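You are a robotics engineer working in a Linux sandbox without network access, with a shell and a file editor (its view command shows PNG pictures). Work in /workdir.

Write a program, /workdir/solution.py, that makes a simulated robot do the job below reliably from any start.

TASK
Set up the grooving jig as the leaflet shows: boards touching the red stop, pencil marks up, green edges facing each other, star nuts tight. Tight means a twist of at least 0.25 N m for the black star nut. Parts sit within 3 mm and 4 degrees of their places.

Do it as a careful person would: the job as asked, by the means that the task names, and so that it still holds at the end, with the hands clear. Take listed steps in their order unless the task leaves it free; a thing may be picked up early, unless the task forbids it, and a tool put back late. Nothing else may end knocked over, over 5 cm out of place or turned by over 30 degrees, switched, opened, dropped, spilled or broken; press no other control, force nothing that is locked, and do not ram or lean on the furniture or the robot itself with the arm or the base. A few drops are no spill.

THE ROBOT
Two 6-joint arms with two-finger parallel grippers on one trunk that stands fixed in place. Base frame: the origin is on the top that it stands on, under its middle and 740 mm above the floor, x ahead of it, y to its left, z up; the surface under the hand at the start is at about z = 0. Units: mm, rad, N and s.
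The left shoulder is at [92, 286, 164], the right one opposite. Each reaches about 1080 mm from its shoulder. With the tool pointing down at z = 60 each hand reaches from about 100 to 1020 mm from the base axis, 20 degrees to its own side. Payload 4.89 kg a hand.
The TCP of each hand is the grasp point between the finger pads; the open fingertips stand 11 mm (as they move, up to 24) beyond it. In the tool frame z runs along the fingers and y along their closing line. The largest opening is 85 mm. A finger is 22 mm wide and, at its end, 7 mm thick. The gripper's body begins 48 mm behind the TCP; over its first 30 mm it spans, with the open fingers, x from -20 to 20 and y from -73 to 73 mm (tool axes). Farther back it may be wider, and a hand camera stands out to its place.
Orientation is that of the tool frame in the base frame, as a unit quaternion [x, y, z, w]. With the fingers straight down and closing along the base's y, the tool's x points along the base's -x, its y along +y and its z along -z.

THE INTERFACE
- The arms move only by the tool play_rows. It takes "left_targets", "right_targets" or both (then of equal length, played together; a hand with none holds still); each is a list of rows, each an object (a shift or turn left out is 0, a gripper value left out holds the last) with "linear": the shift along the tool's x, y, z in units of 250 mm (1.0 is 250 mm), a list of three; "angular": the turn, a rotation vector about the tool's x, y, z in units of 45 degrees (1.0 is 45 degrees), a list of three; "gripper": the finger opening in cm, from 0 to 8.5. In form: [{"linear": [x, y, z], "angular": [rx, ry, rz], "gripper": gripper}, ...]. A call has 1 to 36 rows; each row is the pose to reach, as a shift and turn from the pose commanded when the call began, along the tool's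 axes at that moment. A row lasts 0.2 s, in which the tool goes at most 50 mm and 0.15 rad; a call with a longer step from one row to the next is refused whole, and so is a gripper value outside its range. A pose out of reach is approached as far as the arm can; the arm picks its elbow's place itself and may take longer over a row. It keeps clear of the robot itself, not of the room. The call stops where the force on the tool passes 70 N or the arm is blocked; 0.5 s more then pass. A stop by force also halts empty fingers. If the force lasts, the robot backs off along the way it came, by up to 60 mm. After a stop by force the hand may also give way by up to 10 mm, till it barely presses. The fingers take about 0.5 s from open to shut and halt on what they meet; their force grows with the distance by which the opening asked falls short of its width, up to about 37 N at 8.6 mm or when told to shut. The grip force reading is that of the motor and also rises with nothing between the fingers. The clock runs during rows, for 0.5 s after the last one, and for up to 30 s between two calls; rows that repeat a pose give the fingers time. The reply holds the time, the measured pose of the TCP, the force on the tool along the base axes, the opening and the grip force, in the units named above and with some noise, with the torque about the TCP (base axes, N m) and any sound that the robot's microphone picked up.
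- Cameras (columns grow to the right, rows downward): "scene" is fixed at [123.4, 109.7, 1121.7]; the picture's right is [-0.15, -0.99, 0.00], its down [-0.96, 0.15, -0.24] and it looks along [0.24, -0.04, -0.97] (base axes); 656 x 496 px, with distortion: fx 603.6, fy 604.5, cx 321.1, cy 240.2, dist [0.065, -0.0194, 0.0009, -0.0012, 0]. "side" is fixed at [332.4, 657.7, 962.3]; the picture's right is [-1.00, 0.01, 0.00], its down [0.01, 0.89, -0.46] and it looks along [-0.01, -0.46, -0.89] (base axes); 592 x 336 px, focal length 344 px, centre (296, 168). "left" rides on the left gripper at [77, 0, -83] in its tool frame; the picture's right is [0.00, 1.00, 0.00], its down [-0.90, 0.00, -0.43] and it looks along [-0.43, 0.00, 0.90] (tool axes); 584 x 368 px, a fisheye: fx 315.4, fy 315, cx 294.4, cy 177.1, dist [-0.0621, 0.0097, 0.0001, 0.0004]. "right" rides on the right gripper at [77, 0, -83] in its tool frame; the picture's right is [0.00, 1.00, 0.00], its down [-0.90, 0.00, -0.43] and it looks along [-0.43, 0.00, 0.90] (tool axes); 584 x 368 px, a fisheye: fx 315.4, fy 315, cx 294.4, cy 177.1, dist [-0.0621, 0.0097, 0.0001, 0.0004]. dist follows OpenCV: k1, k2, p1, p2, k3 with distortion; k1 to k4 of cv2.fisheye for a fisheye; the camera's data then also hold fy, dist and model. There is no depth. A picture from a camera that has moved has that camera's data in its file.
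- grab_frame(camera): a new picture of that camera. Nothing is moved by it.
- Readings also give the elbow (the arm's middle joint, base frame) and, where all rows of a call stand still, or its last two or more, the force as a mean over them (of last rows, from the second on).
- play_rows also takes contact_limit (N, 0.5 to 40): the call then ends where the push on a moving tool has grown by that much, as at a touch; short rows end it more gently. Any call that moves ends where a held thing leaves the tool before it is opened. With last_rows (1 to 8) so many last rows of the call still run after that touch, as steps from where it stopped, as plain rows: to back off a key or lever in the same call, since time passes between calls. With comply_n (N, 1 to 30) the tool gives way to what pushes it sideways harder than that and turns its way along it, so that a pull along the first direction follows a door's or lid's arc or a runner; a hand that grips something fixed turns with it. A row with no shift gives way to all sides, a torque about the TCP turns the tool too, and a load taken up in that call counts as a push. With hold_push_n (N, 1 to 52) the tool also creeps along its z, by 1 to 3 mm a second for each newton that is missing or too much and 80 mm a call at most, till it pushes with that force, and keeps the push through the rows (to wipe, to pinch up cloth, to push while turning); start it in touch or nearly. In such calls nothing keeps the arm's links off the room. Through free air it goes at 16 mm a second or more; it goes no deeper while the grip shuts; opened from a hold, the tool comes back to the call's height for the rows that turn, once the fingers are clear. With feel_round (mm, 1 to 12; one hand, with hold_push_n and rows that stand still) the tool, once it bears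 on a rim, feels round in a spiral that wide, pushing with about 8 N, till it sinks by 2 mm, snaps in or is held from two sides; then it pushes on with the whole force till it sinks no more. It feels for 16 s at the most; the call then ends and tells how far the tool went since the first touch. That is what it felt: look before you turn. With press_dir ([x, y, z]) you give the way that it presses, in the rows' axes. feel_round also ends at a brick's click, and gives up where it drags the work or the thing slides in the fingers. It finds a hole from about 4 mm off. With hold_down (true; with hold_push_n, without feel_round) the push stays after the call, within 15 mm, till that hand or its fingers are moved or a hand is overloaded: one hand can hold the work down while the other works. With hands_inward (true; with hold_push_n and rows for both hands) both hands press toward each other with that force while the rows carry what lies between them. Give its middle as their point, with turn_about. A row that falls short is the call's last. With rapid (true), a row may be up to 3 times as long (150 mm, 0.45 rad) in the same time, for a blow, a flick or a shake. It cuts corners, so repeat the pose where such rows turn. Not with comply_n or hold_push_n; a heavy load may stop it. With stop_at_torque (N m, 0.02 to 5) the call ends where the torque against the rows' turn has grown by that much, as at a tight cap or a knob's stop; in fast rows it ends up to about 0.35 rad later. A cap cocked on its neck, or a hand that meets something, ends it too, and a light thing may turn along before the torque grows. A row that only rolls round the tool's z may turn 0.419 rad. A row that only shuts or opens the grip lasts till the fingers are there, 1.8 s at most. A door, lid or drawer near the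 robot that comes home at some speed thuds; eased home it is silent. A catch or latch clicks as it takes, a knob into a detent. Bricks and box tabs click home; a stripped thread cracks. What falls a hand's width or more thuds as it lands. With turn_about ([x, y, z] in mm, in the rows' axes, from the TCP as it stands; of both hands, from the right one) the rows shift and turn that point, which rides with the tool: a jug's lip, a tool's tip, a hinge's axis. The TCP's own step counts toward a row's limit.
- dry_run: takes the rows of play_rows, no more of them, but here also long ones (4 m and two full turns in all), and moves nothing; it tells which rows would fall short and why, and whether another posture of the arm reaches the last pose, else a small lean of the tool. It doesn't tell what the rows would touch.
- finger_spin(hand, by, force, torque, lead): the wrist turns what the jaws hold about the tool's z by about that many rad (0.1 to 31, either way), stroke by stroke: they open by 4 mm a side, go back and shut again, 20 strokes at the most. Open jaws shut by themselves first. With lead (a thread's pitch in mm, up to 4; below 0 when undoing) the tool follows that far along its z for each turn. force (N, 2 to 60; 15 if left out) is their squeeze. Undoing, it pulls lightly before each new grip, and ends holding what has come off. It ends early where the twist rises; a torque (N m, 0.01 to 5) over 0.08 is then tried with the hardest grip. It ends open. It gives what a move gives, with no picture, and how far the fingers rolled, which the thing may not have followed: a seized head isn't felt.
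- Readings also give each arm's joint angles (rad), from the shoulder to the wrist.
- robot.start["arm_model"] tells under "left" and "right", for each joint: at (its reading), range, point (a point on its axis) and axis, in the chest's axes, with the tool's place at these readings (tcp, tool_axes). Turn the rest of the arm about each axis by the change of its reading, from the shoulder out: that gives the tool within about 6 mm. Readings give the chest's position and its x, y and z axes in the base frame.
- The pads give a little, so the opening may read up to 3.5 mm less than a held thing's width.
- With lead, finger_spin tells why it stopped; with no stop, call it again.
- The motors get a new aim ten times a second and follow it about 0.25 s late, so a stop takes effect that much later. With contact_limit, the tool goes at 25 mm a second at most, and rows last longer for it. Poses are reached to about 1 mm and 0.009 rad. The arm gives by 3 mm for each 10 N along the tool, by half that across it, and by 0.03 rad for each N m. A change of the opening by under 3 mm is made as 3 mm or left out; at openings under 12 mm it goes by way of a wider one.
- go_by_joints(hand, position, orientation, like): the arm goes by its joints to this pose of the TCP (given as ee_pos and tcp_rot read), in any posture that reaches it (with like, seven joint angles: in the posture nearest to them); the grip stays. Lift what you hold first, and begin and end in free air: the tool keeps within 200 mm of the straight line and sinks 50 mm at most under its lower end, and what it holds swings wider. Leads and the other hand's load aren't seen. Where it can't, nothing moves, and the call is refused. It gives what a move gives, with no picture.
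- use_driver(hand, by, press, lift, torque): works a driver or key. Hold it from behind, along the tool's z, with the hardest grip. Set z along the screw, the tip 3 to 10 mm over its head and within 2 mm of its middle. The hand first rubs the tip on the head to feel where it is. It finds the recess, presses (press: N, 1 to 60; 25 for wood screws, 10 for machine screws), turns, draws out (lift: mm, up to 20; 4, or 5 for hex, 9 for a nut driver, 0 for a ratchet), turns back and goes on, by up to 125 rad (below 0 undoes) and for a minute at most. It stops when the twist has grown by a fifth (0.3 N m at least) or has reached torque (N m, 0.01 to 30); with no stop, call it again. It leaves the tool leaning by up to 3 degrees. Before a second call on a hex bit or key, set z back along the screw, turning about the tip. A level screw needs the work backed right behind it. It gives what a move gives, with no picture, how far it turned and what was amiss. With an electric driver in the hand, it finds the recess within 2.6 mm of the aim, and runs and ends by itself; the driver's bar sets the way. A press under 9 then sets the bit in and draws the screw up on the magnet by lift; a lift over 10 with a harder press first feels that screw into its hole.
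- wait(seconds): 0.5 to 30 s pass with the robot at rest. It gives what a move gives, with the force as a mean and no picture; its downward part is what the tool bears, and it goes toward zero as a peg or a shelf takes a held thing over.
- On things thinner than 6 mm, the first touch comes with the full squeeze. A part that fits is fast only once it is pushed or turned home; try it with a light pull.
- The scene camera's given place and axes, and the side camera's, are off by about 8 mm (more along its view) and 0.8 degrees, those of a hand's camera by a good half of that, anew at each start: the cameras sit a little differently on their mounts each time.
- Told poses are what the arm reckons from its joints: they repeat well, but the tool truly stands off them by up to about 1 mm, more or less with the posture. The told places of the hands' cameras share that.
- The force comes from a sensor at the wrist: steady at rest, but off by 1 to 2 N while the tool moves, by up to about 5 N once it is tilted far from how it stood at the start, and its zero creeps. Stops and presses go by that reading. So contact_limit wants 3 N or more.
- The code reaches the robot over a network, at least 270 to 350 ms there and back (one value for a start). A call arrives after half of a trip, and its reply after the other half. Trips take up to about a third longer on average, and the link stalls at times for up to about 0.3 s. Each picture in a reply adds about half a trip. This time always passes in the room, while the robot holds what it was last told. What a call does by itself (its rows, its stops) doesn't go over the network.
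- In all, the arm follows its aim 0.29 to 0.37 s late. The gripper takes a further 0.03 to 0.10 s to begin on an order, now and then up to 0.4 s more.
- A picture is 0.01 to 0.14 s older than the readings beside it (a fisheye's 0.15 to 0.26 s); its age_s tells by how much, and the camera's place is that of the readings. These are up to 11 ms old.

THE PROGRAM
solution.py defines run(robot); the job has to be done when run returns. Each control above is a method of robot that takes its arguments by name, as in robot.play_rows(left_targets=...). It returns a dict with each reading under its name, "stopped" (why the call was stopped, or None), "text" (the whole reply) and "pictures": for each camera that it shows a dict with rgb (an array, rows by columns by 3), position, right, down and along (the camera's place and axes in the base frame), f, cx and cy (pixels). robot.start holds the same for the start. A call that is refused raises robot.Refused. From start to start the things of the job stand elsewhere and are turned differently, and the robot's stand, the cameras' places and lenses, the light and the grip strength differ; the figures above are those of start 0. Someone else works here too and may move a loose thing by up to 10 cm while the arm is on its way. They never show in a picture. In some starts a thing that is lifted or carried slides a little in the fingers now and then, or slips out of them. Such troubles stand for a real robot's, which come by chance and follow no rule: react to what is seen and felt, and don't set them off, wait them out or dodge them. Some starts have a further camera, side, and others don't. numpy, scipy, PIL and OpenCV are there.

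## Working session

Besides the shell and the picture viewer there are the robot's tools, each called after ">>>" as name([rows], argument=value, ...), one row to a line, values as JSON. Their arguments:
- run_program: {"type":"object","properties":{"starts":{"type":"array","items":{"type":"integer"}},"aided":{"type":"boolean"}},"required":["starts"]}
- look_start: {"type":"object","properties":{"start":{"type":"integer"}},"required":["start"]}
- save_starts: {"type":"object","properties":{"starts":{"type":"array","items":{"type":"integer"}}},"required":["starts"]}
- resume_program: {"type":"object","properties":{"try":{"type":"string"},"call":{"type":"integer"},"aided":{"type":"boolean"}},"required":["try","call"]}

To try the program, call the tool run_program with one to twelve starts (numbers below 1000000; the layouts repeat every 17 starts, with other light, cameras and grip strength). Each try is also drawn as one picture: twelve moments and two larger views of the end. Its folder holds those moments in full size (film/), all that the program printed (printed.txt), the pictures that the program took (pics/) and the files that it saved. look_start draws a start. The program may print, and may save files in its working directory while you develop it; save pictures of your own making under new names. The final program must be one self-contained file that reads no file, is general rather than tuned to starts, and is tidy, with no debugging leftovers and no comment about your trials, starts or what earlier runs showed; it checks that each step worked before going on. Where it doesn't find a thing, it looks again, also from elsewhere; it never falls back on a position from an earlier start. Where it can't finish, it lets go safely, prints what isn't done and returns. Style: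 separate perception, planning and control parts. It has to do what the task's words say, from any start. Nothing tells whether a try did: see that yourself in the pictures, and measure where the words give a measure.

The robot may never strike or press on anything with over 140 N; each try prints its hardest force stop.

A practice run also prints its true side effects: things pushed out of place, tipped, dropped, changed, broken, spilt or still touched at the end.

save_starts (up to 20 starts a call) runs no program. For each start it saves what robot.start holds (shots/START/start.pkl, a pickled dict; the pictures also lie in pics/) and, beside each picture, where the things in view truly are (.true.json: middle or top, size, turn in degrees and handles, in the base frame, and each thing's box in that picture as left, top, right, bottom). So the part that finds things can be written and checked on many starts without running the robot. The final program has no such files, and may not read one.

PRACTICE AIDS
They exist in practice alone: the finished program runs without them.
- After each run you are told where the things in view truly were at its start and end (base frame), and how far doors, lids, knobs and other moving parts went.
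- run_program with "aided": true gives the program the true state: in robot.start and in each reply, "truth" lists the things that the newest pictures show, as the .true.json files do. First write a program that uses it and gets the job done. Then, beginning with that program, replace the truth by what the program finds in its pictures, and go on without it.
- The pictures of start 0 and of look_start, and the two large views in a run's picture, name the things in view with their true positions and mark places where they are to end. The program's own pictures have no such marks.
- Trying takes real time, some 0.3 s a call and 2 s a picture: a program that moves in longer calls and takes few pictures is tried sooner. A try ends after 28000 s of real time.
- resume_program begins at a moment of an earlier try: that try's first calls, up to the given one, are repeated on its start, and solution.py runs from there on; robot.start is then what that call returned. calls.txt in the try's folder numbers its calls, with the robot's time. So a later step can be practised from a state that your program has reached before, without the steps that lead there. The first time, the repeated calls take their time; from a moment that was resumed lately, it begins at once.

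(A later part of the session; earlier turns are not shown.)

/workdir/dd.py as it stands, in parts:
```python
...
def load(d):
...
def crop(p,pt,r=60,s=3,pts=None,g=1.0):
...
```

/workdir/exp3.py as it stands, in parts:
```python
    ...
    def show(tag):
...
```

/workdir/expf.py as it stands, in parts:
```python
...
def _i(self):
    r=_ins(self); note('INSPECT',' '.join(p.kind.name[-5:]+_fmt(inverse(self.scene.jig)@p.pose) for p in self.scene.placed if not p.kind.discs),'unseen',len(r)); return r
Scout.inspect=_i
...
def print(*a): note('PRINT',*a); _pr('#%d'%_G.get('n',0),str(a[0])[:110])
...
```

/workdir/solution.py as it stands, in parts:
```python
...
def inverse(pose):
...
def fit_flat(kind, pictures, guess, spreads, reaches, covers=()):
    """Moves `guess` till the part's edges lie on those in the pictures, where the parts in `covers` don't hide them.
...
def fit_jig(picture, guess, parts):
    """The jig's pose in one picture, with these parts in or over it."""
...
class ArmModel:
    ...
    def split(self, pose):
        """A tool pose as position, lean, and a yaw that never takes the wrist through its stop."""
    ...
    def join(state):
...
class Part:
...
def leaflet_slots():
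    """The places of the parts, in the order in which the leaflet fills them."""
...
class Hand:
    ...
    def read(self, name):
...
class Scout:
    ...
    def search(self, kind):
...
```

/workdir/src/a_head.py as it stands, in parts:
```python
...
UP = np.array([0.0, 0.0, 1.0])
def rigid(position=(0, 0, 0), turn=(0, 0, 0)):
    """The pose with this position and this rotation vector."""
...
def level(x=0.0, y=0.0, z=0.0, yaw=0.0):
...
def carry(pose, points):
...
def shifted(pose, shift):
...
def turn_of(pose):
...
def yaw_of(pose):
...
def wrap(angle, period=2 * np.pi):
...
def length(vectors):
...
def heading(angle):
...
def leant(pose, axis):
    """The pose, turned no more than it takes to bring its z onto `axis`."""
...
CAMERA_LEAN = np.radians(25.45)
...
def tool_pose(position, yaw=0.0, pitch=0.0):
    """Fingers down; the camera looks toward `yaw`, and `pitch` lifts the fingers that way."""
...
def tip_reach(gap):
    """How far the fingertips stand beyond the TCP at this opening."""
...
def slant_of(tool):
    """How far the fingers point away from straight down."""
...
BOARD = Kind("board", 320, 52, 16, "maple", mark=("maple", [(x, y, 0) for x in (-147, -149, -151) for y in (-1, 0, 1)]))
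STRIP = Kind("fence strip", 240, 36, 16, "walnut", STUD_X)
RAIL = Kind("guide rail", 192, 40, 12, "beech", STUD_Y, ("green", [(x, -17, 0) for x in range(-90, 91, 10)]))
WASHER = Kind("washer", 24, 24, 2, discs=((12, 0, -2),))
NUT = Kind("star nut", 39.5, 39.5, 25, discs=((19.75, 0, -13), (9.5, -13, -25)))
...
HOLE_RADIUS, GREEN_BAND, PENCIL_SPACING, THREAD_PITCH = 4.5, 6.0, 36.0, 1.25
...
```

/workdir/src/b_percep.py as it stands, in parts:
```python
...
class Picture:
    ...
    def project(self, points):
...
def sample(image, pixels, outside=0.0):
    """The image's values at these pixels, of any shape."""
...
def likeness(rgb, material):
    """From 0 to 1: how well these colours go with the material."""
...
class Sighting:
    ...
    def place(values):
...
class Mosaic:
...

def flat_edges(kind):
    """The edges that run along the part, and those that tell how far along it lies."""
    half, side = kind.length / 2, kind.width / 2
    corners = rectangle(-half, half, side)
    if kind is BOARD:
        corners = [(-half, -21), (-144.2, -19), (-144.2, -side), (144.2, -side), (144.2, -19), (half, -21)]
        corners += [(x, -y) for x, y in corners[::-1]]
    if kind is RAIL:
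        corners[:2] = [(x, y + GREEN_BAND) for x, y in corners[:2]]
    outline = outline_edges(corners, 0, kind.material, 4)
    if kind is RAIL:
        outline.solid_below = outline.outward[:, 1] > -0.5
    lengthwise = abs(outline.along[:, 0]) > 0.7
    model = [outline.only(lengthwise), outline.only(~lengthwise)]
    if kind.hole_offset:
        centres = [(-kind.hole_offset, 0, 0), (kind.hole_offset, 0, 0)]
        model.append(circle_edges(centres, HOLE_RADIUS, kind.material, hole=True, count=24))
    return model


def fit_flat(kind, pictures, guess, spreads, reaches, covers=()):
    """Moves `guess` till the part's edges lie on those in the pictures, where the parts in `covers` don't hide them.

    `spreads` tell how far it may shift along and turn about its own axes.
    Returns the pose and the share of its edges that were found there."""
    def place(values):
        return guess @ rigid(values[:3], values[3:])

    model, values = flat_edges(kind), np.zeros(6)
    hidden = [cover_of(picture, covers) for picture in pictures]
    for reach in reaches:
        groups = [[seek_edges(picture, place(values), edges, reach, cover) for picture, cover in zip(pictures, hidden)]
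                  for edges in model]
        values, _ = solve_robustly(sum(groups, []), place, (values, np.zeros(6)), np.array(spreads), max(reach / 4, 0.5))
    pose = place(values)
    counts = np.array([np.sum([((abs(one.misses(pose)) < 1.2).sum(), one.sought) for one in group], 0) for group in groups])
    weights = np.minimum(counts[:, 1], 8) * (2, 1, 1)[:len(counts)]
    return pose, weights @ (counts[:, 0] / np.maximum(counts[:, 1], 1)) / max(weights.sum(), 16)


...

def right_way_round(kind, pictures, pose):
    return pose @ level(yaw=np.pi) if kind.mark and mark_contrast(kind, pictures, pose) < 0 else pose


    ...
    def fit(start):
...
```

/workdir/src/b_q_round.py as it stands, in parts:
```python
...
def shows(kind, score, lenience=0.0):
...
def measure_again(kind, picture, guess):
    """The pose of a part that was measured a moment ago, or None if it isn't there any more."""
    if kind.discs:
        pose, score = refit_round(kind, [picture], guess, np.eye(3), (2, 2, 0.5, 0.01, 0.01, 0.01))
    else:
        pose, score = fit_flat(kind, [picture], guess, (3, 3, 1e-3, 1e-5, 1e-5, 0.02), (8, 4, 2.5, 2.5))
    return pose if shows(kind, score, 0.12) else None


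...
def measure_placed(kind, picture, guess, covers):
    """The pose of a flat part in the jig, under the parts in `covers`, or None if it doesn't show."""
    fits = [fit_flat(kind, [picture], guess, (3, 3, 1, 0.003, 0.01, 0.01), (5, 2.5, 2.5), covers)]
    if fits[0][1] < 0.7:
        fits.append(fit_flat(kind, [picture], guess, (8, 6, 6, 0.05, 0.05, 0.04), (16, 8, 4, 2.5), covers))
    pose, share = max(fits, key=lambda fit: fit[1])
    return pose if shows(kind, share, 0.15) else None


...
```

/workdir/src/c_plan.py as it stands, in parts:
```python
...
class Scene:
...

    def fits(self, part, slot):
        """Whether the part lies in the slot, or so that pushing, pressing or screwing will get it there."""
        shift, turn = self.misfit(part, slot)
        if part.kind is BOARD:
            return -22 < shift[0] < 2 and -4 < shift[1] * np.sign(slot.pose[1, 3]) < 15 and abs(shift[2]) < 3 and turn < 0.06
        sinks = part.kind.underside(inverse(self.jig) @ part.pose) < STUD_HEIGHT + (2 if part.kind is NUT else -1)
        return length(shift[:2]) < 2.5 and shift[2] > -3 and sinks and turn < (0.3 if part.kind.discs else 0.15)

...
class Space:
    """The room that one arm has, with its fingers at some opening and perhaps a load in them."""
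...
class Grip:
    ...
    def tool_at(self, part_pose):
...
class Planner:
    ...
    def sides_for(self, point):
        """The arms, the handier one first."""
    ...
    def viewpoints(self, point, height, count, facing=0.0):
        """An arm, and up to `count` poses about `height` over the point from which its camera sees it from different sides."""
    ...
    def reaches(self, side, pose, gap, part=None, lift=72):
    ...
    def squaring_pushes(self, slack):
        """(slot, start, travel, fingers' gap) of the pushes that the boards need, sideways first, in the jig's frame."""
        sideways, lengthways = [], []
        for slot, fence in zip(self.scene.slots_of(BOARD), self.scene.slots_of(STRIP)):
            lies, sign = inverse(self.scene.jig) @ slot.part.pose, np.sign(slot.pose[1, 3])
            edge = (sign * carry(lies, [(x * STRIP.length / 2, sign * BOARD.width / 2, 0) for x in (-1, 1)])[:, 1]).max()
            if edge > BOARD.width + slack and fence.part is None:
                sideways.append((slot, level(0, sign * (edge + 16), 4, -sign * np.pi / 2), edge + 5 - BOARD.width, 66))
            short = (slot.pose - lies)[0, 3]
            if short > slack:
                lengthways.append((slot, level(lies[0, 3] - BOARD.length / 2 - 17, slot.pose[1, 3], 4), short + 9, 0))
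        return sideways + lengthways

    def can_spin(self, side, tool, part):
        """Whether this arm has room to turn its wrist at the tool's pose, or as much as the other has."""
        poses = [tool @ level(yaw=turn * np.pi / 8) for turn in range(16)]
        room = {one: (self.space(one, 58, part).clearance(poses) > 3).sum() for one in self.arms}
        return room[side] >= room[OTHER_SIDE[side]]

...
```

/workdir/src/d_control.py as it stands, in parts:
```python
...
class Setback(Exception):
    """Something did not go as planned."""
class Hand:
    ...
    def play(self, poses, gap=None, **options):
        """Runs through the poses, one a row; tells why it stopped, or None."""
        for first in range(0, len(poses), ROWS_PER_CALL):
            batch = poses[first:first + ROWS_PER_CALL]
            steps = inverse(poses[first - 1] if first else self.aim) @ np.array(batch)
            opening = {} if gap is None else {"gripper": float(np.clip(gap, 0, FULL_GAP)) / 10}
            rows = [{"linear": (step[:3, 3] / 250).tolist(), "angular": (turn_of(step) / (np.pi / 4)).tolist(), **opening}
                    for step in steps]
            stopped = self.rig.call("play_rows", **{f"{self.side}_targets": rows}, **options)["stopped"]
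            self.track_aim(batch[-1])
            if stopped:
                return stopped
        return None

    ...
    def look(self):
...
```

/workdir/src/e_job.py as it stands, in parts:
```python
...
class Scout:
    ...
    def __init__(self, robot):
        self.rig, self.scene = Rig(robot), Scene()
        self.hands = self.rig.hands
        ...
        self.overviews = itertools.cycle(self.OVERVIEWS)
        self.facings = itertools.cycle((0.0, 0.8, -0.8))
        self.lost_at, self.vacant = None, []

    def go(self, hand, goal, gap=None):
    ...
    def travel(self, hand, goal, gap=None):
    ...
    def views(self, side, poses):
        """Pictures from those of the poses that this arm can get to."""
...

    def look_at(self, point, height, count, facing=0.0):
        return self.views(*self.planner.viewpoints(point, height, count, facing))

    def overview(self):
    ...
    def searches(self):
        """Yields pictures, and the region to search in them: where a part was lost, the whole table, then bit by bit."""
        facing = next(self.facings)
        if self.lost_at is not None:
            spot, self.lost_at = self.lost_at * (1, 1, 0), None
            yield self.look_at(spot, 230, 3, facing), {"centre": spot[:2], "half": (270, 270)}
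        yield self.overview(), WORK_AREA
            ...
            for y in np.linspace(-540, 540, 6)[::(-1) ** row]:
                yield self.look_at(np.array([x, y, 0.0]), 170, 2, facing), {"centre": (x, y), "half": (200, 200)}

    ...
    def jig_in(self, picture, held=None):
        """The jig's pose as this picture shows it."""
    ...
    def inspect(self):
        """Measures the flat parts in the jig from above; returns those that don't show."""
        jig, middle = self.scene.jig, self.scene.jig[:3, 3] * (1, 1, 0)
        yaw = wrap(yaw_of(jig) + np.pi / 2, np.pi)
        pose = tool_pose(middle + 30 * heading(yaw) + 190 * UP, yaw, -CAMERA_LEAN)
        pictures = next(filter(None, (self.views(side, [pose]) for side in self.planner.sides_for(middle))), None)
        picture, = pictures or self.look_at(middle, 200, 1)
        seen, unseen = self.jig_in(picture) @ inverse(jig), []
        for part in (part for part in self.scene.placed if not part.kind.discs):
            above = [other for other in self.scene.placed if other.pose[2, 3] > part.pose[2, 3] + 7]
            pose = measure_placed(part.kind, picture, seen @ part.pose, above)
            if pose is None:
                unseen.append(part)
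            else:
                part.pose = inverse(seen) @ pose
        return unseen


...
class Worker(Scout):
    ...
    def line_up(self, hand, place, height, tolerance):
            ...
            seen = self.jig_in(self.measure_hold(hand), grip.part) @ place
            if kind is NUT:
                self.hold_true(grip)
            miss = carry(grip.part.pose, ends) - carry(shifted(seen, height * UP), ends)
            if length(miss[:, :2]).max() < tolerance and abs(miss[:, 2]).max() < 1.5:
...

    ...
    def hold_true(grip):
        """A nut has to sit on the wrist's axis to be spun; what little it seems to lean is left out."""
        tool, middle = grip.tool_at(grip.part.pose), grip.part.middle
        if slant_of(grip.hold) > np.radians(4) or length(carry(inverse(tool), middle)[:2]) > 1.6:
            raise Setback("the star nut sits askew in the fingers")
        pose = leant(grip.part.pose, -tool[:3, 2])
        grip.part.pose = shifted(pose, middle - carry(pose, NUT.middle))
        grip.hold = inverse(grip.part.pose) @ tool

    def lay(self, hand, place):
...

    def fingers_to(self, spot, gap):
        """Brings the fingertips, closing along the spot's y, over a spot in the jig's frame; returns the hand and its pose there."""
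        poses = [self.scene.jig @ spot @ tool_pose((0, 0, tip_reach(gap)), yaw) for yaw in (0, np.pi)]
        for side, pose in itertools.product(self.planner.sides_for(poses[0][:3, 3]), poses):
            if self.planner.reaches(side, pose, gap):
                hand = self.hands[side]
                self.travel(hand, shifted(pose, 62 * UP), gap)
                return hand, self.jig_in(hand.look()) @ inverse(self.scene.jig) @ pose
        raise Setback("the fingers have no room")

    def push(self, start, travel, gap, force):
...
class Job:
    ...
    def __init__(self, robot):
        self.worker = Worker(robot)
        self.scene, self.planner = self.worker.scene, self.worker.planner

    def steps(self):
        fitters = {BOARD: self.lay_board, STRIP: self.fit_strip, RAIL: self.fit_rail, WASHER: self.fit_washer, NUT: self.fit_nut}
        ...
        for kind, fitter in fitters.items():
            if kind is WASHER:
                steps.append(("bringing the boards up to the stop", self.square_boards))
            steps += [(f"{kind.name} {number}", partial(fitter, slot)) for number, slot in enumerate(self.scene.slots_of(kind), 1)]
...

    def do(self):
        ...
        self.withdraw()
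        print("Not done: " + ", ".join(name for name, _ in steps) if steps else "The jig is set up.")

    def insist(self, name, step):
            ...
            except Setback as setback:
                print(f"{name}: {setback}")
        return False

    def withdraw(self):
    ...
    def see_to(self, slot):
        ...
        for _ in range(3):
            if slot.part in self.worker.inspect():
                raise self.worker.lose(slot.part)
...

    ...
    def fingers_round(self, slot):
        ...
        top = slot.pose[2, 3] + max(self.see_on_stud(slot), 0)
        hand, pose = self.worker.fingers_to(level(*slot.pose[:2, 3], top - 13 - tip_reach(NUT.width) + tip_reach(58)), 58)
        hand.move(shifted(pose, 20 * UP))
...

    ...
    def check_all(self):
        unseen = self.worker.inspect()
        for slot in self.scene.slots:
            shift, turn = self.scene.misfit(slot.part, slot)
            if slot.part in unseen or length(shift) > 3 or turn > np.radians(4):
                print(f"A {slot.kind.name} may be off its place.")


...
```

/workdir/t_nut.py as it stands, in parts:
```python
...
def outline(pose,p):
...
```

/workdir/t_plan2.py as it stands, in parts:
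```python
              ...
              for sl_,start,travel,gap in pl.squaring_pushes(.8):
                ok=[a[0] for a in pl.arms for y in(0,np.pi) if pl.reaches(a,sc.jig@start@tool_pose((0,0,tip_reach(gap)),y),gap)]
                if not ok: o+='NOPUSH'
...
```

```bash
cd /workdir && cat > t_insp.py <<'E'
from dd import *
from solution import *
from builtins import print
import re,sys
d=sys.argv[1]
pics,T,ex=load(d); jig=ex['jig']
L=open('runs/%s/log.txt'%d).read().split('\n')
last=None; out=[]
for l in L:
    m=re.search(r'look \w+ pic(\d+)',l)
    if m: last=int(m.group(1))
    if l.startswith('INSPECT'): out.append((last,l.count('<')))
slots=leaflet_slots(); ims=[]
for n,cnt in out[-5:]:
    p=pics[n]; parts=[Part(s.kind,jig@s.pose,True) for s in slots[:cnt]]
    if (n,cnt)==out[-1]: parts=[Part(s.kind,jig@s.pose,True) for s in slots]
    seen=fit_jig(p,jig,parts)@inverse(jig); r=[]
    for part in parts[:6]:
        above=[o for o in parts if o.pose[2,3]>part.pose[2,3]+7]
        pose,share=fit_flat(part.kind,[p],seen@part.pose,(3,3,1,.003,.01,.01),(5,2.5,2.5),above)
        off=inverse(seen@part.pose)@pose
        r.append('%s %.2f %s'%(part.kind.name[-5:],share,off[:3,3].round(1)))
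    print(n,cnt,' | '.join(r))
    ims.append(crop(p,jig[:3,3],130,2))
cv2.imwrite('v/a.png',np.hstack([ims[0],ims[-2],ims[-1]]))
E
python3 t_insp.py 010_start68; python3 t_insp.py 010_start77
```

```text
77 5 board 0.72 [-0.1  0.6  0.1] | board 0.63 [0.1 0.5 0.2] | strip 0.66 [ 0.  -0.3 -0.5] | strip 0.92 [-0.1 -0.6 -0.6] |  rail 0.94 [ 0.6 -0.6 -0.2]
92 6 board 0.88 [-0.   0.7  0.1] | board 0.84 [-0.5  0.2 -0. ] | strip 0.67 [ 0.1 -0.4 -0.2] | strip 0.70 [-0.   0.3 -0.1] |  rail 0.95 [ 0.7 -0.6 -0.2] |  rail 0.95 [ 0.4 -0.1  0. ]
93 6 board 0.90 [0.1 0.6 0.2] | board 0.92 [-0.6  0.3  0.1] | strip 0.67 [ 0.1 -0.4 -0.2] | strip 0.62 [-0.   0.3 -0.1] |  rail 0.95 [ 0.8 -0.6 -0.1] |  rail 0.95 [ 0.4 -0.1  0.1]
95 6 board 0.86 [ 0.1  0.6 -0.3] | board 0.91 [-0.2  0.1 -0. ] | strip 0.67 [ 0.1 -0.3 -0.2] | strip 0.98 [-0.   0.  -0.2] |  rail 0.94 [ 0.7 -0.7 -0.2] |  rail 0.95 [ 0.7 -0.2 -0.7]
240 6 board 0.89 [-0.2  0.8 -0.1] | board 0.80 [-0.2  0.1 -0.1] | strip 0.65 [ 0.  -0.5 -0.8] | strip 0.95 [-0.   0.2 -0.2] |  rail 1.00 [ 0.  -0.6 -0.2] |  rail 1.00 [ 0.  -0.1 -0.6]
64 4 board 0.87 [ 0.2  0.4 -0.1] | board 0.85 [ 0.1  0.4 -0. ] | strip 0.66 [ 0.2 -0.2 -0.5] | strip 0.55 [0.9 0.8 0.1]
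84 5 board 0.74 [-0.1  0.4 -0.3] | board 0.81 [ 0.2  0.5 -0. ] | strip 0.57 [-0.2 -0.2 -0.7] | strip 0.44 [-0.9  1.  -0.2] |  rail 0.94 [ 0.2  0.6 -0.6]
97 6 board 0.95 [-0.2  0.6 -0.1] | board 0.95 [-0.   0.4 -0. ] | strip 0.66 [-0.2 -0.1 -0.4] | strip 0.50 [-0.  1. -0.] |  rail 0.95 [-0.1  0.5 -0.3] |  rail 0.95 [-0.9  0.1 -0.4]
98 6 board 0.93 [-0.1  0.6 -0.2] | board 0.92 [-0.1  0.5  0. ] | strip 0.66 [-0.2 -0.  -0.4] | strip 0.50 [-0.  1. -0.] |  rail 0.95 [-0.1  0.3 -0.1] |  rail 0.95 [-0.8  0.1 -0.4]
197 6 board 0.89 [ 0.2  0.6 -0.3] | board 0.85 [ 0.5  0.5 -0. ] | strip 0.63 [ 0.1 -0.  -1. ] | strip 0.48 [-0.   0.9 -0. ] |  rail 1.00 [-0.   0.5  0.1] |  rail 1.00 [ 0.  -0.6 -0.2]
```

View /workdir/v/a.png

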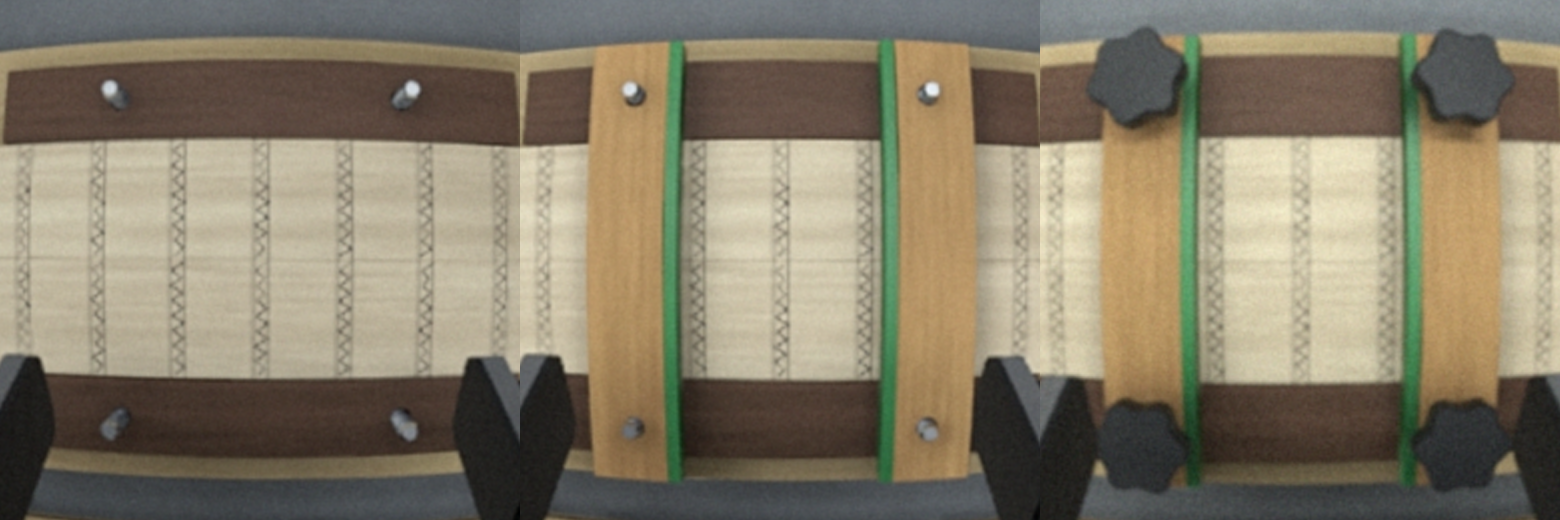

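```bash
cd /workdir && cat > ed.py <<'E'
def ed(p,*pairs):
    p='/workdir/src/'+p; s=open(p).read()
    for a,b in zip(pairs[::2],pairs[1::2]):
        assert s.count(a)==1,(s.count(a),a[:80])
        s=s.replace(a,b)
    open(p,'w').write(s)
E
python3 - <<'E'
from ed import ed
ed('b_percep.py',
'''def flat_edges(kind):
    """The edges that run along the part, and those that tell how far along it lies."""''',
'''def flat_edges(kind, flush):
    """The edges that run along the part, and those that tell how far along it lies; no side shows of a `flush` part."""''',
'''    if kind is RAIL:
        outline.solid_below = outline.outward[:, 1] > -0.5
''','''    outline.solid_below = outline.outward[:, 1] > -0.5 if kind is RAIL else not flush
''',
'def fit_flat(kind, pictures, guess, spreads, reaches, covers=()):','def fit_flat(kind, pictures, guess, spreads, reaches, covers=(), flush=False):',
'flat_edges(kind), np.zeros(6)','flat_edges(kind, flush), np.zeros(6)',
'''def right_way_round(''','''def pencil_marks_show(picture, board):
    """Whether darker bands cross the top of the board at their even spacing."""
    along = np.arange(-4 * PENCIL_SPACING, 4 * PENCIL_SPACING)
    pixels = picture.project(carry(board, np.stack(np.meshgrid(along, np.arange(-18, 19, 3), [0]), -1)[:, :, 0]))
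    colours = sample(picture.rgb, pixels)
    wood = (likeness(colours, "maple") > 0.05).mean(0) > 0.9
    brightness = np.log(colours.mean((0, 2)) + 1)
    dips = (ndimage.median_filter(brightness, 21) - brightness).reshape(8, -1)
    folded = (dips * wood.reshape(8, -1)).sum(0) / np.maximum(wood.reshape(8, -1).sum(0), 1)
    return ndimage.uniform_filter1d(folded, 5, mode="wrap").max()


def right_way_round(''')
ed('b_q_round.py',
'''    fits = [fit_flat(kind, [picture], guess, (3, 3, 1, 0.003, 0.01, 0.01), (5, 2.5, 2.5), covers)]
    if fits[0][1] < 0.7:
        fits.append(fit_flat(kind, [picture], guess, (8, 6, 6, 0.05, 0.05, 0.04), (16, 8, 4, 2.5), covers))
    pose, share = max(fits, key=lambda fit: fit[1])
    return pose if shows(kind, share, 0.15) else None
''','''    pose, share = fit_flat(kind, [picture], guess, (3, 3, 1, 0.003, 0.01, 0.01), (5, 2.5, 2.5), covers, kind is STRIP)
    if share < 0.7:
        further = fit_flat(kind, [picture], guess, (8, 6, 6, 0.02, 0.05, 0.04), (16, 8, 4, 2.5), covers)
        if further[1] > share + 0.1:
            pose, share = further
    return pose if shows(kind, share, 0.15) else None
''')
ed('c_plan.py',
'''    def fits(self, part, slot):''','''    def expected(self, slot):
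        """Where to look for the slot's part: a board where it last lay, a part on studs in its very place."""
        off = inverse(self.jig @ slot.pose) @ slot.part.pose
        if slot.kind is BOARD:
            return self.jig @ slot.pose @ level(*off[:2, 3], 0, yaw_of(off))
        return self.jig @ slot.pose

    def fits(self, part, slot):''',
'''lengthways.append((slot, level(lies[0, 3] - BOARD.length / 2 - 17, slot.pose[1, 3], 4), short + 9, 0))''',
'''lengthways.append((slot, level(lies[0, 3] - BOARD.length / 2 - 19, slot.pose[1, 3], 4), short + 11, 0))''',
'''    def can_spin(self''','''    def fingertips_at(self, spot, gap, may_lean):
        """An arm, and its pose with the fingertips at the spot and closing along its y, as upright as can be; or None."""
        axes = [(0, 1, 0), (0, -1, 0)] + ([(1, 0, 0), (-1, 0, 0)] if gap == 0 else [])
        leans = [np.zeros(3)] + [angle * np.array(axis) for angle in (0.2, 0.35, 0.5) for axis in axes if may_lean]
        for lean, side, yaw in itertools.product(leans, self.sides_for(spot[:3, 3]), (0, np.pi)):
            pose = spot @ rigid(10 * np.sin(length(lean)) * UP, lean) @ tool_pose(tip_reach(gap) * UP, yaw)
            if self.reaches(side, pose, gap):
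                return side, pose
        return None

    def can_spin(self''')
ed('d_control.py',
'''        if stopped:
            raise Setback(stopped)
''','''        miss = inverse(goals[-1]) @ self.pose
        if stopped or length(miss[:3, 3]) > 6 or length(turn_of(miss)) > 0.06:
            raise Setback(stopped or "the arm did not get there")
''')
ed('e_job.py',
'''        self.facings = itertools.cycle((0.0, 0.8, -0.8))
        self.lost_at, self.vacant = None, []
''','''        self.facing, self.lost_at, self.vacant = 0.0, None, []
''',
'''    def look_at(self, point, height, count, facing=0.0):
        return self.views(*self.planner.viewpoints(point, height, count, facing))
''','''    def look_at(self, point, height, count):
        return self.views(*self.planner.viewpoints(point, height, count, self.facing))

    def vary_views(self):
        self.facing = wrap(self.facing + 0.55, np.pi / 2)
''',
'''        facing = next(self.facings)
''','',
'self.look_at(spot, 230, 3, facing)','self.look_at(spot, 230, 3)',
'170, 2, facing)','170, 2)',
'''        """Measures the flat parts in the jig from above; returns those that don't show."""''',
'''        """Measures the flat parts in the jig from above; returns the picture and those parts that don't show."""''',
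'''        pose = tool_pose(middle + 30 * heading(yaw) + 190 * UP, yaw, -CAMERA_LEAN)
        pictures = next(filter(None, (self.views(side, [pose]) for side in self.planner.sides_for(middle))), None)
        picture, = pictures or self.look_at(middle, 200, 1)
        seen, unseen = self.jig_in(picture) @ inverse(jig), []
        for part in (part for part in self.scene.placed if not part.kind.discs):
            above = [other for other in self.scene.placed if other.pose[2, 3] > part.pose[2, 3] + 7]
            pose = measure_placed(part.kind, picture, seen @ part.pose, above)
            if pose is None:
                unseen.append(part)
            else:
                part.pose = inverse(seen) @ pose
        return unseen
''','''        poses = [tool_pose(middle + 20 * heading(way) + 205 * UP, way, -CAMERA_LEAN - 0.12) for way in (yaw, yaw + np.pi)]
        options = (self.views(side, [pose]) for pose in poses for side in self.planner.sides_for(middle))
        pictures = next(filter(None, options), None) or self.look_at(middle, 200, 1)
        if not pictures:
            raise Setback("there is no view of the jig")
        seen, unseen = self.jig_in(pictures[0]) @ inverse(jig), []
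        for slot in reversed([slot for slot in self.scene.slots if slot.part and not slot.kind.discs]):
            guess = self.scene.expected(slot)
            above = [other for other in self.scene.parts if other.pose[2, 3] > guess[2, 3] + 7]
            pose = measure_placed(slot.kind, pictures[0], seen @ guess, above)
            if pose is None:
                unseen.append(slot.part)
            else:
                slot.part.pose = inverse(seen) @ pose
        return pictures[0], unseen
''',
'''            if kind is NUT:
                self.hold_true(grip)
''','''            if kind.discs:
                self.hold_true(grip)
''',
'''        """A nut has to sit on the wrist's axis to be spun; what little it seems to lean is left out."""
        tool, middle = grip.tool_at(grip.part.pose), grip.part.middle
        if slant_of(grip.hold) > np.radians(4) or length(carry(inverse(tool), middle)[:2]) > 1.6:
            raise Setback("the star nut sits askew in the fingers")
        pose = leant(grip.part.pose, -tool[:3, 2])
        grip.part.pose = shifted(pose, middle - carry(pose, NUT.middle))
        grip.hold = inverse(grip.part.pose) @ tool
''','''        """Leaves out what little a round part seems to lean. A nut has to sit on the wrist's axis to be spun."""
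        part = grip.part
        tool, middle, leans = grip.tool_at(part.pose), part.middle, slant_of(grip.hold) > np.radians(4)
        if part.kind is NUT and (leans or length(carry(inverse(tool), middle)[:2]) > 1.6):
            raise Setback("the star nut sits askew in the fingers")
        if not leans:
            pose = leant(part.pose, -tool[:3, 2])
            part.pose = shifted(pose, middle - carry(pose, part.kind.middle))
            grip.hold = inverse(part.pose) @ tool
''',
'''    def fingers_to(self, spot, gap):
        """Brings the fingertips, closing along the spot's y, over a spot in the jig's frame; returns the hand and its pose there."""
        poses = [self.scene.jig @ spot @ tool_pose((0, 0, tip_reach(gap)), yaw) for yaw in (0, np.pi)]
        for side, pose in itertools.product(self.planner.sides_for(poses[0][:3, 3]), poses):
            if self.planner.reaches(side, pose, gap):
                hand = self.hands[side]
                self.travel(hand, shifted(pose, 62 * UP), gap)
                return hand, self.jig_in(hand.look()) @ inverse(self.scene.jig) @ pose
        raise Setback("the fingers have no room")
''','''    def fingers_to(self, spot, gap, may_lean=True):
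        """Brings the fingertips over a spot in the jig's frame; returns the hand, and its pose with them at the spot."""
        plan = self.planner.fingertips_at(self.scene.jig @ spot, gap, may_lean)
        if plan is None:
            raise Setback("the fingers have no room")
        hand, pose = self.hands[plan[0]], plan[1]
        self.travel(hand, shifted(pose, 62 * UP), gap)
        return hand, self.jig_in(hand.look()) @ inverse(self.scene.jig) @ pose
''',
'''            if kind is WASHER:
                steps.append(("bringing''','''            if kind is NUT:
                steps.append(("bringing''',
'''                print(f"{name}: {setback}")
''','''                print(f"{name}: {setback}")
                self.worker.vary_views()
''',
'if slot.part in self.worker.inspect():','if slot.part in self.worker.inspect()[1]:',
'tip_reach(58)), 58)','tip_reach(58)), 58, False)',
'        unseen = self.worker.inspect()\n','        picture, unseen = self.worker.inspect()\n')
E
sed -i "s/'unseen',len(r))/'unseen',len(r[1]))/" dbg.py
python3 - <<'E'
s=open('/workdir/t_plan2.py').read()
s=s.replace("ok=[a[0] for a in pl.arms for y in(0,np.pi) if pl.reaches(a,sc.jig@start@tool_pose((0,0,tip_reach(gap)),y),gap)]","ok=pl.fingertips_at(sc.jig@start,gap,True)\n                if ok and slant_of(ok[1])>.01: o+='push%d'%np.degrees(slant_of(ok[1]))")
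open('/workdir/t_plan2.py','w').write(s)
s=open('/workdir/t_insp.py').read()
s=s.replace("(5,2.5,2.5),above)","(5,2.5,2.5),above,part.kind is STRIP)\n        if part.kind is BOARD: r.append('pencil %.3f'%pencil_marks_show(p,pose))")
open('/workdir/t_insp.py','w').write(s)
E
./build.sh; python3 t_insp.py 010_start68 | cut -c1-200; python3 t_insp.py 010_start77| cut -c1-200; python3 t_plan2.py "[8,9,15]" | cut -c1-50
```

```text
77 5 pencil 0.069 | board 0.72 [-0.1  0.6  0.1] | pencil 0.077 | board 0.63 [0.1 0.5 0.2] | strip 0.91 [ 0.3 -0.6 -0.3] | strip 0.69 [0.3 1.5 0.5] |  rail 0.94 [ 0.6 -0.6 -0.2]
92 6 pencil 0.048 | board 0.88 [-0.   0.7  0.1] | pencil 0.041 | board 0.84 [-0.5  0.2 -0. ] | strip 1.00 [ 0.1 -0.5 -0.2] | strip 0.90 [0.  1.6 0.4] |  rail 0.95 [ 0.7 -0.6 -0.2] |  rail 0.95 [ 0.4 -
93 6 pencil 0.046 | board 0.90 [0.1 0.6 0.2] | pencil 0.042 | board 0.92 [-0.6  0.3  0.1] | strip 1.00 [ 0.2 -0.5 -0.2] | strip 0.88 [0.  1.7 0.4] |  rail 0.95 [ 0.8 -0.6 -0.1] |  rail 0.95 [ 0.4 -0.1
95 6 pencil 0.046 | board 0.86 [ 0.1  0.6 -0.3] | pencil 0.044 | board 0.91 [-0.2  0.1 -0. ] | strip 1.00 [ 0.2 -0.5  0.1] | strip 0.88 [0.  1.4 0.5] |  rail 0.94 [ 0.7 -0.7 -0.2] |  rail 0.95 [ 0.7 -
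240 6 pencil 0.046 | board 0.89 [-0.2  0.8 -0.1] | pencil 0.041 | board 0.80 [-0.2  0.1 -0.1] | strip 1.00 [ 0.1 -0.4 -0.9] | strip 0.93 [0.  1.5 0.5] |  rail 1.00 [ 0.  -0.6 -0.2] |  rail 1.00 [ 0.  
64 4 pencil 0.107 | board 0.87 [ 0.2  0.4 -0.1] | pencil 0.108 | board 0.85 [ 0.1  0.4 -0. ] | strip 0.84 [ 0.2 -0.9  0.8] | strip 0.85 [0.6 1.8 1.8]
84 5 pencil 0.063 | board 0.74 [-0.1  0.4 -0.3] | pencil 0.060 | board 0.81 [ 0.2  0.5 -0. ] | strip 0.81 [-0.2 -0.7  0. ] | strip 0.77 [1.  1.7 1. ] |  rail 0.94 [ 0.2  0.6 -0.6]
97 6 pencil 0.055 | board 0.95 [-0.2  0.6 -0.1] | pencil 0.055 | board 0.95 [-0.   0.4 -0. ] | strip 1.00 [-0.1 -0.6 -0.1] | strip 0.98 [0.  1.5 0.5] |  rail 0.95 [-0.1  0.5 -0.3] |  rail 0.95 [-0.9  
98 6 pencil 0.054 | board 0.93 [-0.1  0.6 -0.2] | pencil 0.055 | board 0.92 [-0.1  0.5  0. ] | strip 1.00 [-0.1 -0.5 -0.2] | strip 1.00 [0.  1.6 0.7] |  rail 0.95 [-0.1  0.3 -0.1] |  rail 0.95 [-0.8  
197 6 pencil 0.057 | board 0.89 [ 0.2  0.6 -0.3] | pencil 0.057 | board 0.85 [ 0.5  0.5 -0. ] | strip 1.00 [ 0.2 -0.4 -0.7] | strip 0.88 [0.  1.8 0.4] |  rail 1.00 [-0.   0.5  0.1] |  rail 1.00 [ 0.  
8 6s r lpush11 l [l(134,-286 y170 t0) s0>(284,224 
9 5s l lpush11 l [l(158,-237 y-10 t0) s0>(476,-416
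15 6s r lpush11 [r(167,-305 y-6 t0) s14>(476,-448 
```

```bash
cd /workdir && python3 - <<'E'
from ed import ed
ed('b_percep.py','''    return ndimage.uniform_filter1d(folded, 5, mode="wrap").max()
''','''    return ndimage.uniform_filter1d(folded, 5, mode="wrap").max() > 0.02
''')
ed('c_plan.py','return length(shift[:2]) < 2.5 and shift[2] > -3','return length(shift[:2]) < 3.5 and shift[2] > -3')
ed('e_job.py','''        self.scene, self.planner = self.worker.scene, self.worker.planner
''','''        self.scene, self.planner = self.worker.scene, self.worker.planner
        self.faults = []
''',
'''        print("Not done: " + ", ".join(name for name, _ in steps) if steps else "The jig is set up.")
''','''        undone = [name for name, _ in steps] + self.faults
        print("Not done: " + ", ".join(undone) if undone else "The jig is set up.")
''',
'''                print(f"A {slot.kind.name} may be off its place.")
''','''                self.faults.append(f"a {slot.kind.name} is off its place")
            elif slot.kind is BOARD and not pencil_marks_show(picture, slot.part.pose):
                self.faults.append("a board's pencil marks are not up")
''')
E
./build.sh "dbg.py expf.py"
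```

```text
(no output)
```

>>> run_program(starts=[69,75,76,83,5,11,78,80,81,84], aided=true)

```text
start 69: the simulator could not run this start; take another

start 75: the simulator could not run this start; take another

start 76: the simulator could not run this start; take another

start 83: the simulator could not run this start; take another

start 5: the program ran to its end; ended at 823 s after 306 calls; force stops 0; side effects: none; picture: runs/012_start5/film.png
truly, at the start (base frame, mm): penciled maple board middle [280.0, 132.0, 8.0], turned -5.0 degrees; walnut fence strip middle [416.0, 362.0, 8.0], turned 0.0 degrees; green-edged guide rail middle [351.0, -429.0, 6.0], turned 92.0 degrees; penciled maple board middle [400.0, 216.0, 8.0], turned 0.0 degrees; walnut fence strip middle [335.0, -356.0, 8.0], turned 1.0 degrees; green-edged guide rail middle [340.0, -493.0, 6.0], turned 90.0 degrees; wide washer middle [495.0, -54.0, 18.0], turned -90.0 degrees; wide washer middle [495.0, -98.0, 18.0], turned -90.0 degrees; wide washer middle [495.0, -142.0, 18.0], turned -90.0 degrees; wide washer middle [495.0, -186.0, 18.0], turned -90.0 degrees; black star nut middle [510.0, 58.0, 22.0], turned 1.0 degrees; black star nut middle [542.0, -105.0, 13.0], turned 171.0 degrees; black star nut middle [519.0, -421.0, 13.0], turned 63.0 degrees; black star nut middle [202.0, -440.0, 13.0], turned 89.0 degrees; grooving jig leaflet middle [679.0, -120.0, 133.0], turned -90.0 degrees; hardware board middle [495.0, -120.0, 9.0], turned -90.0 degrees
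truly, at the end (base frame, mm): penciled maple board middle [356.0, -158.0, 26.0], turned -89.0 degrees; walnut fence strip middle [416.0, 362.0, 8.0], turned 0.0 degrees; green-edged guide rail middle [351.0, -429.0, 6.0], turned 92.0 degrees; penciled maple board middle [304.0, -120.0, 26.0], turned -90.0 degrees; walnut fence strip middle [335.0, -356.0, 8.0], turned 1.0 degrees; green-edged guide rail middle [340.0, -493.0, 6.0], turned 90.0 degrees; wide washer middle [495.0, -54.0, 18.0], turned -90.0 degrees; wide washer middle [495.0, -98.0, 18.0], turned -90.0 degrees; wide washer middle [495.0, -142.0, 18.0], turned -90.0 degrees; wide washer middle [495.0, -186.0, 18.0], turned -90.0 degrees; black star nut middle [510.0, 58.0, 22.0], turned 1.0 degrees; black star nut middle [542.0, -105.0, 13.0], turned 171.0 degrees; black star nut middle [519.0, -421.0, 13.0], turned 63.0 degrees; black star nut middle [202.0, -440.0, 13.0], turned 89.0 degrees; pointed walnut brace middle [387.0, 727.0, 15.0], turned 0.0 degrees; short lattice bar middle [335.0, 805.0, 15.0], turned 0.0 degrees
#51 board 1: stopped in row 4 (right hand): the held thing left the tool; the commanded pose is now the measured o
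#68 board 1: stopped in row 36 (left hand): the held thing left the tool; the commanded pose is now the measured o
#150 fence strip 1: the fingers met something
#157 fence strip 1: the fingers met something
#178 fence strip 1: the fingers met something
#191 fence strip 1: the fingers met something
#204 fence strip 1: the fingers met something
#221 fence strip 1: the fingers met something
#234 fence strip 1: the fingers did not get hold of the fence strip
#263 fence strip 1: the fingers did not get hold of the fence strip
#304 fence strip 1: the fingers did not get hold of the fence strip
#306 Not done: fence strip 1, fence strip 2, guide rail 1, guide rail 2, washer 1, washer 2, washer 3, washer 4, br

start 11: the simulator could not run this start; take another

start 78: the program ran to its end; ended at 2197 s after 657 calls; force stops 0; side effects: none; picture: runs/012_start78/film.png
truly, at the start (base frame, mm): penciled maple board middle [414.0, 225.0, 8.0], turned 1.0 degrees; walnut fence strip middle [343.0, 499.0, 8.0], turned 82.0 degrees; green-edged guide rail middle [325.0, -320.0, 6.0], turned 90.0 degrees; penciled maple board middle [369.0, 309.0, 8.0], turned 0.0 degrees; walnut fence strip middle [320.0, -256.0, 8.0], turned 2.0 degrees; green-edged guide rail middle [278.0, -447.0, 6.0], turned -89.0 degrees; wide washer middle [507.0, -22.0, 18.0], turned -86.0 degrees; wide washer middle [510.0, -66.0, 18.0], turned -86.0 degrees; wide washer middle [513.0, -110.0, 18.0], turned -86.0 degrees; wide washer middle [516.0, -154.0, 18.0], turned -86.0 degrees; black star nut middle [523.0, 86.0, 22.0], turned -7.0 degrees; black star nut middle [504.0, 26.0, 22.0], turned -86.0 degrees; black star nut middle [532.0, -335.0, 13.0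], turned 85.0 degrees; black star nut middle [191.0, -370.0, 13.0], turned -153.0 degrees; grooving jig leaflet middle [669.0, -48.0, 133.0], turned -89.0 degrees; hardware board middle [512.0, -88.0, 9.0], turned -86.0 degrees
truly, at the end (base frame, mm): penciled maple board middle [304.0, -20.0, 26.0], turned -90.0 degrees; walnut fence strip middle [401.0, -20.0, 26.0], turned 90.0 degrees; green-edged guide rail middle [330.0, 42.0, 40.0], turned 90.0 degrees; penciled maple board middle [356.0, -20.0, 26.0], turned -90.0 degrees; walnut fence strip middle [259.0, -20.0, 26.0], turned 90.0 degrees; green-edged guide rail middle [330.0, -82.0, 40.0], turned -90.0 degrees; wide washer middle [259.0, 42.0, 47.0], turned -71.0 degrees; wide washer middle [401.0, 43.0, 47.0], turned -3.0 degrees; wide washer middle [258.0, -83.0, 47.0], turned -74.0 degrees; wide washer middle [401.0, -82.0, 47.0], turned -19.0 degrees; black star nut middle [401.0, 42.0, 60.0], turned -127.0 degrees; black star nut middle [259.0, 43.0, 60.0], turned -162.0 degrees; black star nut middle [259.0, -82.0, 60.0], turned -101.0 degrees; black star nut middle [401.0, -83.0, 60.0], turned 72.0 degrees; lattice parts board middle [335.0, 905.0, 10.0], turned -90.0 degrees
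#50 board 1: stopped in row 7 (left hand): the held thing left the tool; the commanded pose is now the measured on
#61 board 1: the fingers did not get hold of the board
#262 fence strip 2: it does not lie flat
#284 fence strip 2: it does not lie flat
#349 guide rail 2: stopped in row 4 (right hand): the held thing left the tool; the commanded pose is now the measu
#413 washer 1: the fingers did not get hold of the washer
#657 Not done: a fence strip is off its place

start 80: the simulator could not run this start; take another

start 81: the simulator could not run this start; take another

start 84: the program did not end by itself; ended at 316 s after 111 calls; force stops 0; side effects: none; picture: runs/012_start84/film.png
truly, at the start (base frame, mm): penciled maple board middle [288.0, 234.0, 8.0], turned -4.0 degrees; walnut fence strip middle [327.0, 415.0, 8.0], turned -167.0 degrees; green-edged guide rail middle [262.0, -318.0, 6.0], turned 84.0 degrees; penciled maple board middle [394.0, 323.0, 8.0], turned -1.0 degrees; walnut fence strip middle [268.0, -244.0, 8.0], turned -2.0 degrees; green-edged guide rail middle [502.0, -486.0, 6.0], turned 30.0 degrees; wide washer middle [498.0, 36.0, 18.0], turned -91.0 degrees; wide washer middle [497.0, -8.0, 18.0], turned -91.0 degrees; wide washer middle [496.0, -52.0, 18.0], turned -91.0 degrees; wide washer middle [495.0, -96.0, 18.0], turned -91.0 degrees; black star nut middle [455.0, 123.0, 13.0], turned -60.0 degrees; black star nut middle [502.0, 226.0, 13.0], turned -137.0 degrees; black star nut middle [178.0, -352.0, 13.0], turned 32.0 degrees; black star nut middle [516.0, -205.0, 22.0], turned -66.0 degrees; grooving jig leaflet middle [665.0, -46.0, 133.0], turned -92.0 degrees; hardware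 board middle [496.0, -30.0, 9.0], turned -91.0 degrees
truly, at the end (base frame, mm): penciled maple board middle [288.0, 234.0, 8.0], turned -4.0 degrees; walnut fence strip middle [327.0, 415.0, 8.0], turned -167.0 degrees; green-edged guide rail middle [262.0, -318.0, 6.0], turned 84.0 degrees; penciled maple board middle [394.0, 323.0, 8.0], turned -1.0 degrees; walnut fence strip middle [268.0, -244.0, 8.0], turned -2.0 degrees; green-edged guide rail middle [502.0, -486.0, 6.0], turned 30.0 degrees; wide washer middle [498.0, 36.0, 18.0], turned -91.0 degrees; wide washer middle [497.0, -8.0, 18.0], turned -91.0 degrees; wide washer middle [496.0, -52.0, 18.0], turned -91.0 degrees; wide washer middle [495.0, -96.0, 18.0], turned -91.0 degrees; black star nut middle [455.0, 123.0, 13.0], turned -60.0 degrees; black star nut middle [502.0, 226.0, 13.0], turned -137.0 degrees; black star nut middle [178.0, -352.0, 13.0], turned 32.0 degrees; black star nut middle [516.0, -205.0, 22.0], turned -66.0 degrees; hardware board middle [496.0, -30.0, 9.0], turned -91.0 degrees; grooving jig leaflet middle [665.0, -46.0, 133.0], turned -92.0 degrees
#42 board 1: there is no free way for the arm
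#48 board 1: there is no free way for the arm
#66 board 1: there is no free way for the arm
#70 board 1: there is no free way for the arm
#76 board 1: there is no free way for the arm
#94 board 1: there is no free way for the arm
#98 board 1: there is no free way for the arm
#102 board 1: there is no free way for the arm
```

```bash
cd /workdir; free -m; cat /sys/fs/cgroup/memory.max /sys/fs/cgroup/memory.peak /sys/fs/cgroup/memory.events 2>/dev/null; df -h /workdir /tmp | cat; ls runs/012_start84 runs/012_start69 2>&1 | head -30; tail -5 runs/012_start84/calls.txt | cut -c1-200; ps aux | head -20 | cut -c1-160
```

```text
               total        used        free      shared  buff/cache   available
Mem:            3984         329        3556          13         323        3655
Swap:              0           0           0
Filesystem      Size  Used Avail Use% Mounted on
/dev/vda        252G  3.1G   79G   4% /
/dev/vda        252G  3.1G   79G   4% /
runs/012_start69:
pics
printed.txt
solution.py

runs/012_start84:
calls.txt
film
film.png
pics
printed.txt
solution.py
107 308.9 s play_rows
108 312.2 s play_rows
109 312.5 s grab_frame
110 315.8 s play_rows
111 316.1 s grab_frame
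USER       PID %CPU %MEM    VSZ   RSS TTY      STAT START   TIME COMMAND
root         1  0.6  0.3  65524 13480 ?        S<Ll 01:32   1:11 /process_api --firecracker-init --addr 0.0.0.0:2024 --max-ws-buffer-size 32768 --block-local-co
root         2  0.0  0.0      0     0 ?        S    01:32   0:00 [kthreadd]
root         3  0.0  0.0      0     0 ?        S    01:32   0:00 [pool_workqueue_release]
root         4  0.0  0.0      0     0 ?        I<   01:32   0:00 [kworker/R-rcu_gp]
root         5  0.0  0.0      0     0 ?        I<   01:32   0:00 [kworker/R-sync_wq]
root         6  0.0  0.0      0     0 ?        I<   01:32   0:00 [kworker/R-kvfree_rcu_reclaim]
root         7  0.0  0.0      0     0 ?        I<   01:32   0:00 [kworker/R-slub_flushwq]
root         8  0.0  0.0      0     0 ?        I<   01:32   0:00 [kworker/R-netns]
root        10  0.0  0.0      0     0 ?        I<   01:32   0:00 [kworker/0:0H-kblockd]
root        13  0.0  0.0      0     0 ?        I<   01:32   0:00 [kworker/R-mm_percpu_wq]
root        14  0.0  0.0      0     0 ?        S    01:32   0:00 [ksoftirqd/0]
root        15  0.0  0.0      0     0 ?        I    01:32   0:03 [rcu_preempt]
root        16  0.0  0.0      0     0 ?        S    01:32   0:00 [rcu_exp_par_gp_kthread_worker/0]
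root        17  0.0  0.0      0     0 ?        S    01:32   0:00 [rcu_exp_gp_kthread_worker]
root        18  0.0  0.0      0     0 ?        S    01:32   0:00 [migration/0]
root        19  0.0  0.0      0     0 ?        I<   01:32   0:00 [kworker/R-vmap_drain]
root        20  0.0  0.0      0     0 ?        I<   01:32   0:00 [kworker/R-vmap_drain_helpers]
root        21  0.0  0.0      0     0 ?        S    01:32   0:00 [cpuhp/0]
root        22  0.0  0.0      0     0 ?        S    01:32   0:00 [cpuhp/1]
```

```bash
cd /workdir && dmesg 2>/dev/null | grep -i "killed process" | tail -8 | cut -c1-220; for s in 69 75 76 83 11 80 81 84; do echo "$s: $(ls runs/012_start$s/pics | wc -l) $(tail -2 runs/012_start$s/printed.txt | tr '\n' ' ' | cut -c1-200)"; done; ls -la --time-style=full-iso runs/012_start*/printed.txt | cut -c30-; du -sh runs
```

```text
69: 114 
75: 356 #289 washer 3: the fingers did not get hold of the washer #337 washer 4: the washer is not where it was 
76: 114 #120 fence strip 1: the fingers met something #141 fence strip 1: the fingers met something 
83: 114 #140 fence strip 1: the fence strip has slipped 
11: 124 #71 board 2: the fingers did not get hold of the board #76 board 2: the board is not where it was 
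80: 126 #47 board 1: the board is not where it was 
81: 416 #443 washer 4: the washer is not where it was #474 washer 4: the fingers did not get hold of the washer 
84: 104 #98 board 1: there is no free way for the arm #102 board 1: there is no free way for the arm 
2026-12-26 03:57:12.663752653 +0000 runs/012_start11/printed.txt
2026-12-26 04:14:30.019802246 +0000 runs/012_start5/printed.txt
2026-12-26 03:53:00.315489485 +0000 runs/012_start69/printed.txt
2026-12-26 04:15:32.015805209 +0000 runs/012_start75/printed.txt
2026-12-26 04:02:40.503768326 +0000 runs/012_start76/printed.txt
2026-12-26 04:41:23.855879397 +0000 runs/012_start78/printed.txt
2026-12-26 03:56:44.683751316 +0000 runs/012_start80/printed.txt
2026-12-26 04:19:57.031817879 +0000 runs/012_start81/printed.txt
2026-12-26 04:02:11.443766937 +0000 runs/012_start83/printed.txt
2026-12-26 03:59:18.511758670 +0000 runs/012_start84/printed.txt
1.7G	runs
```

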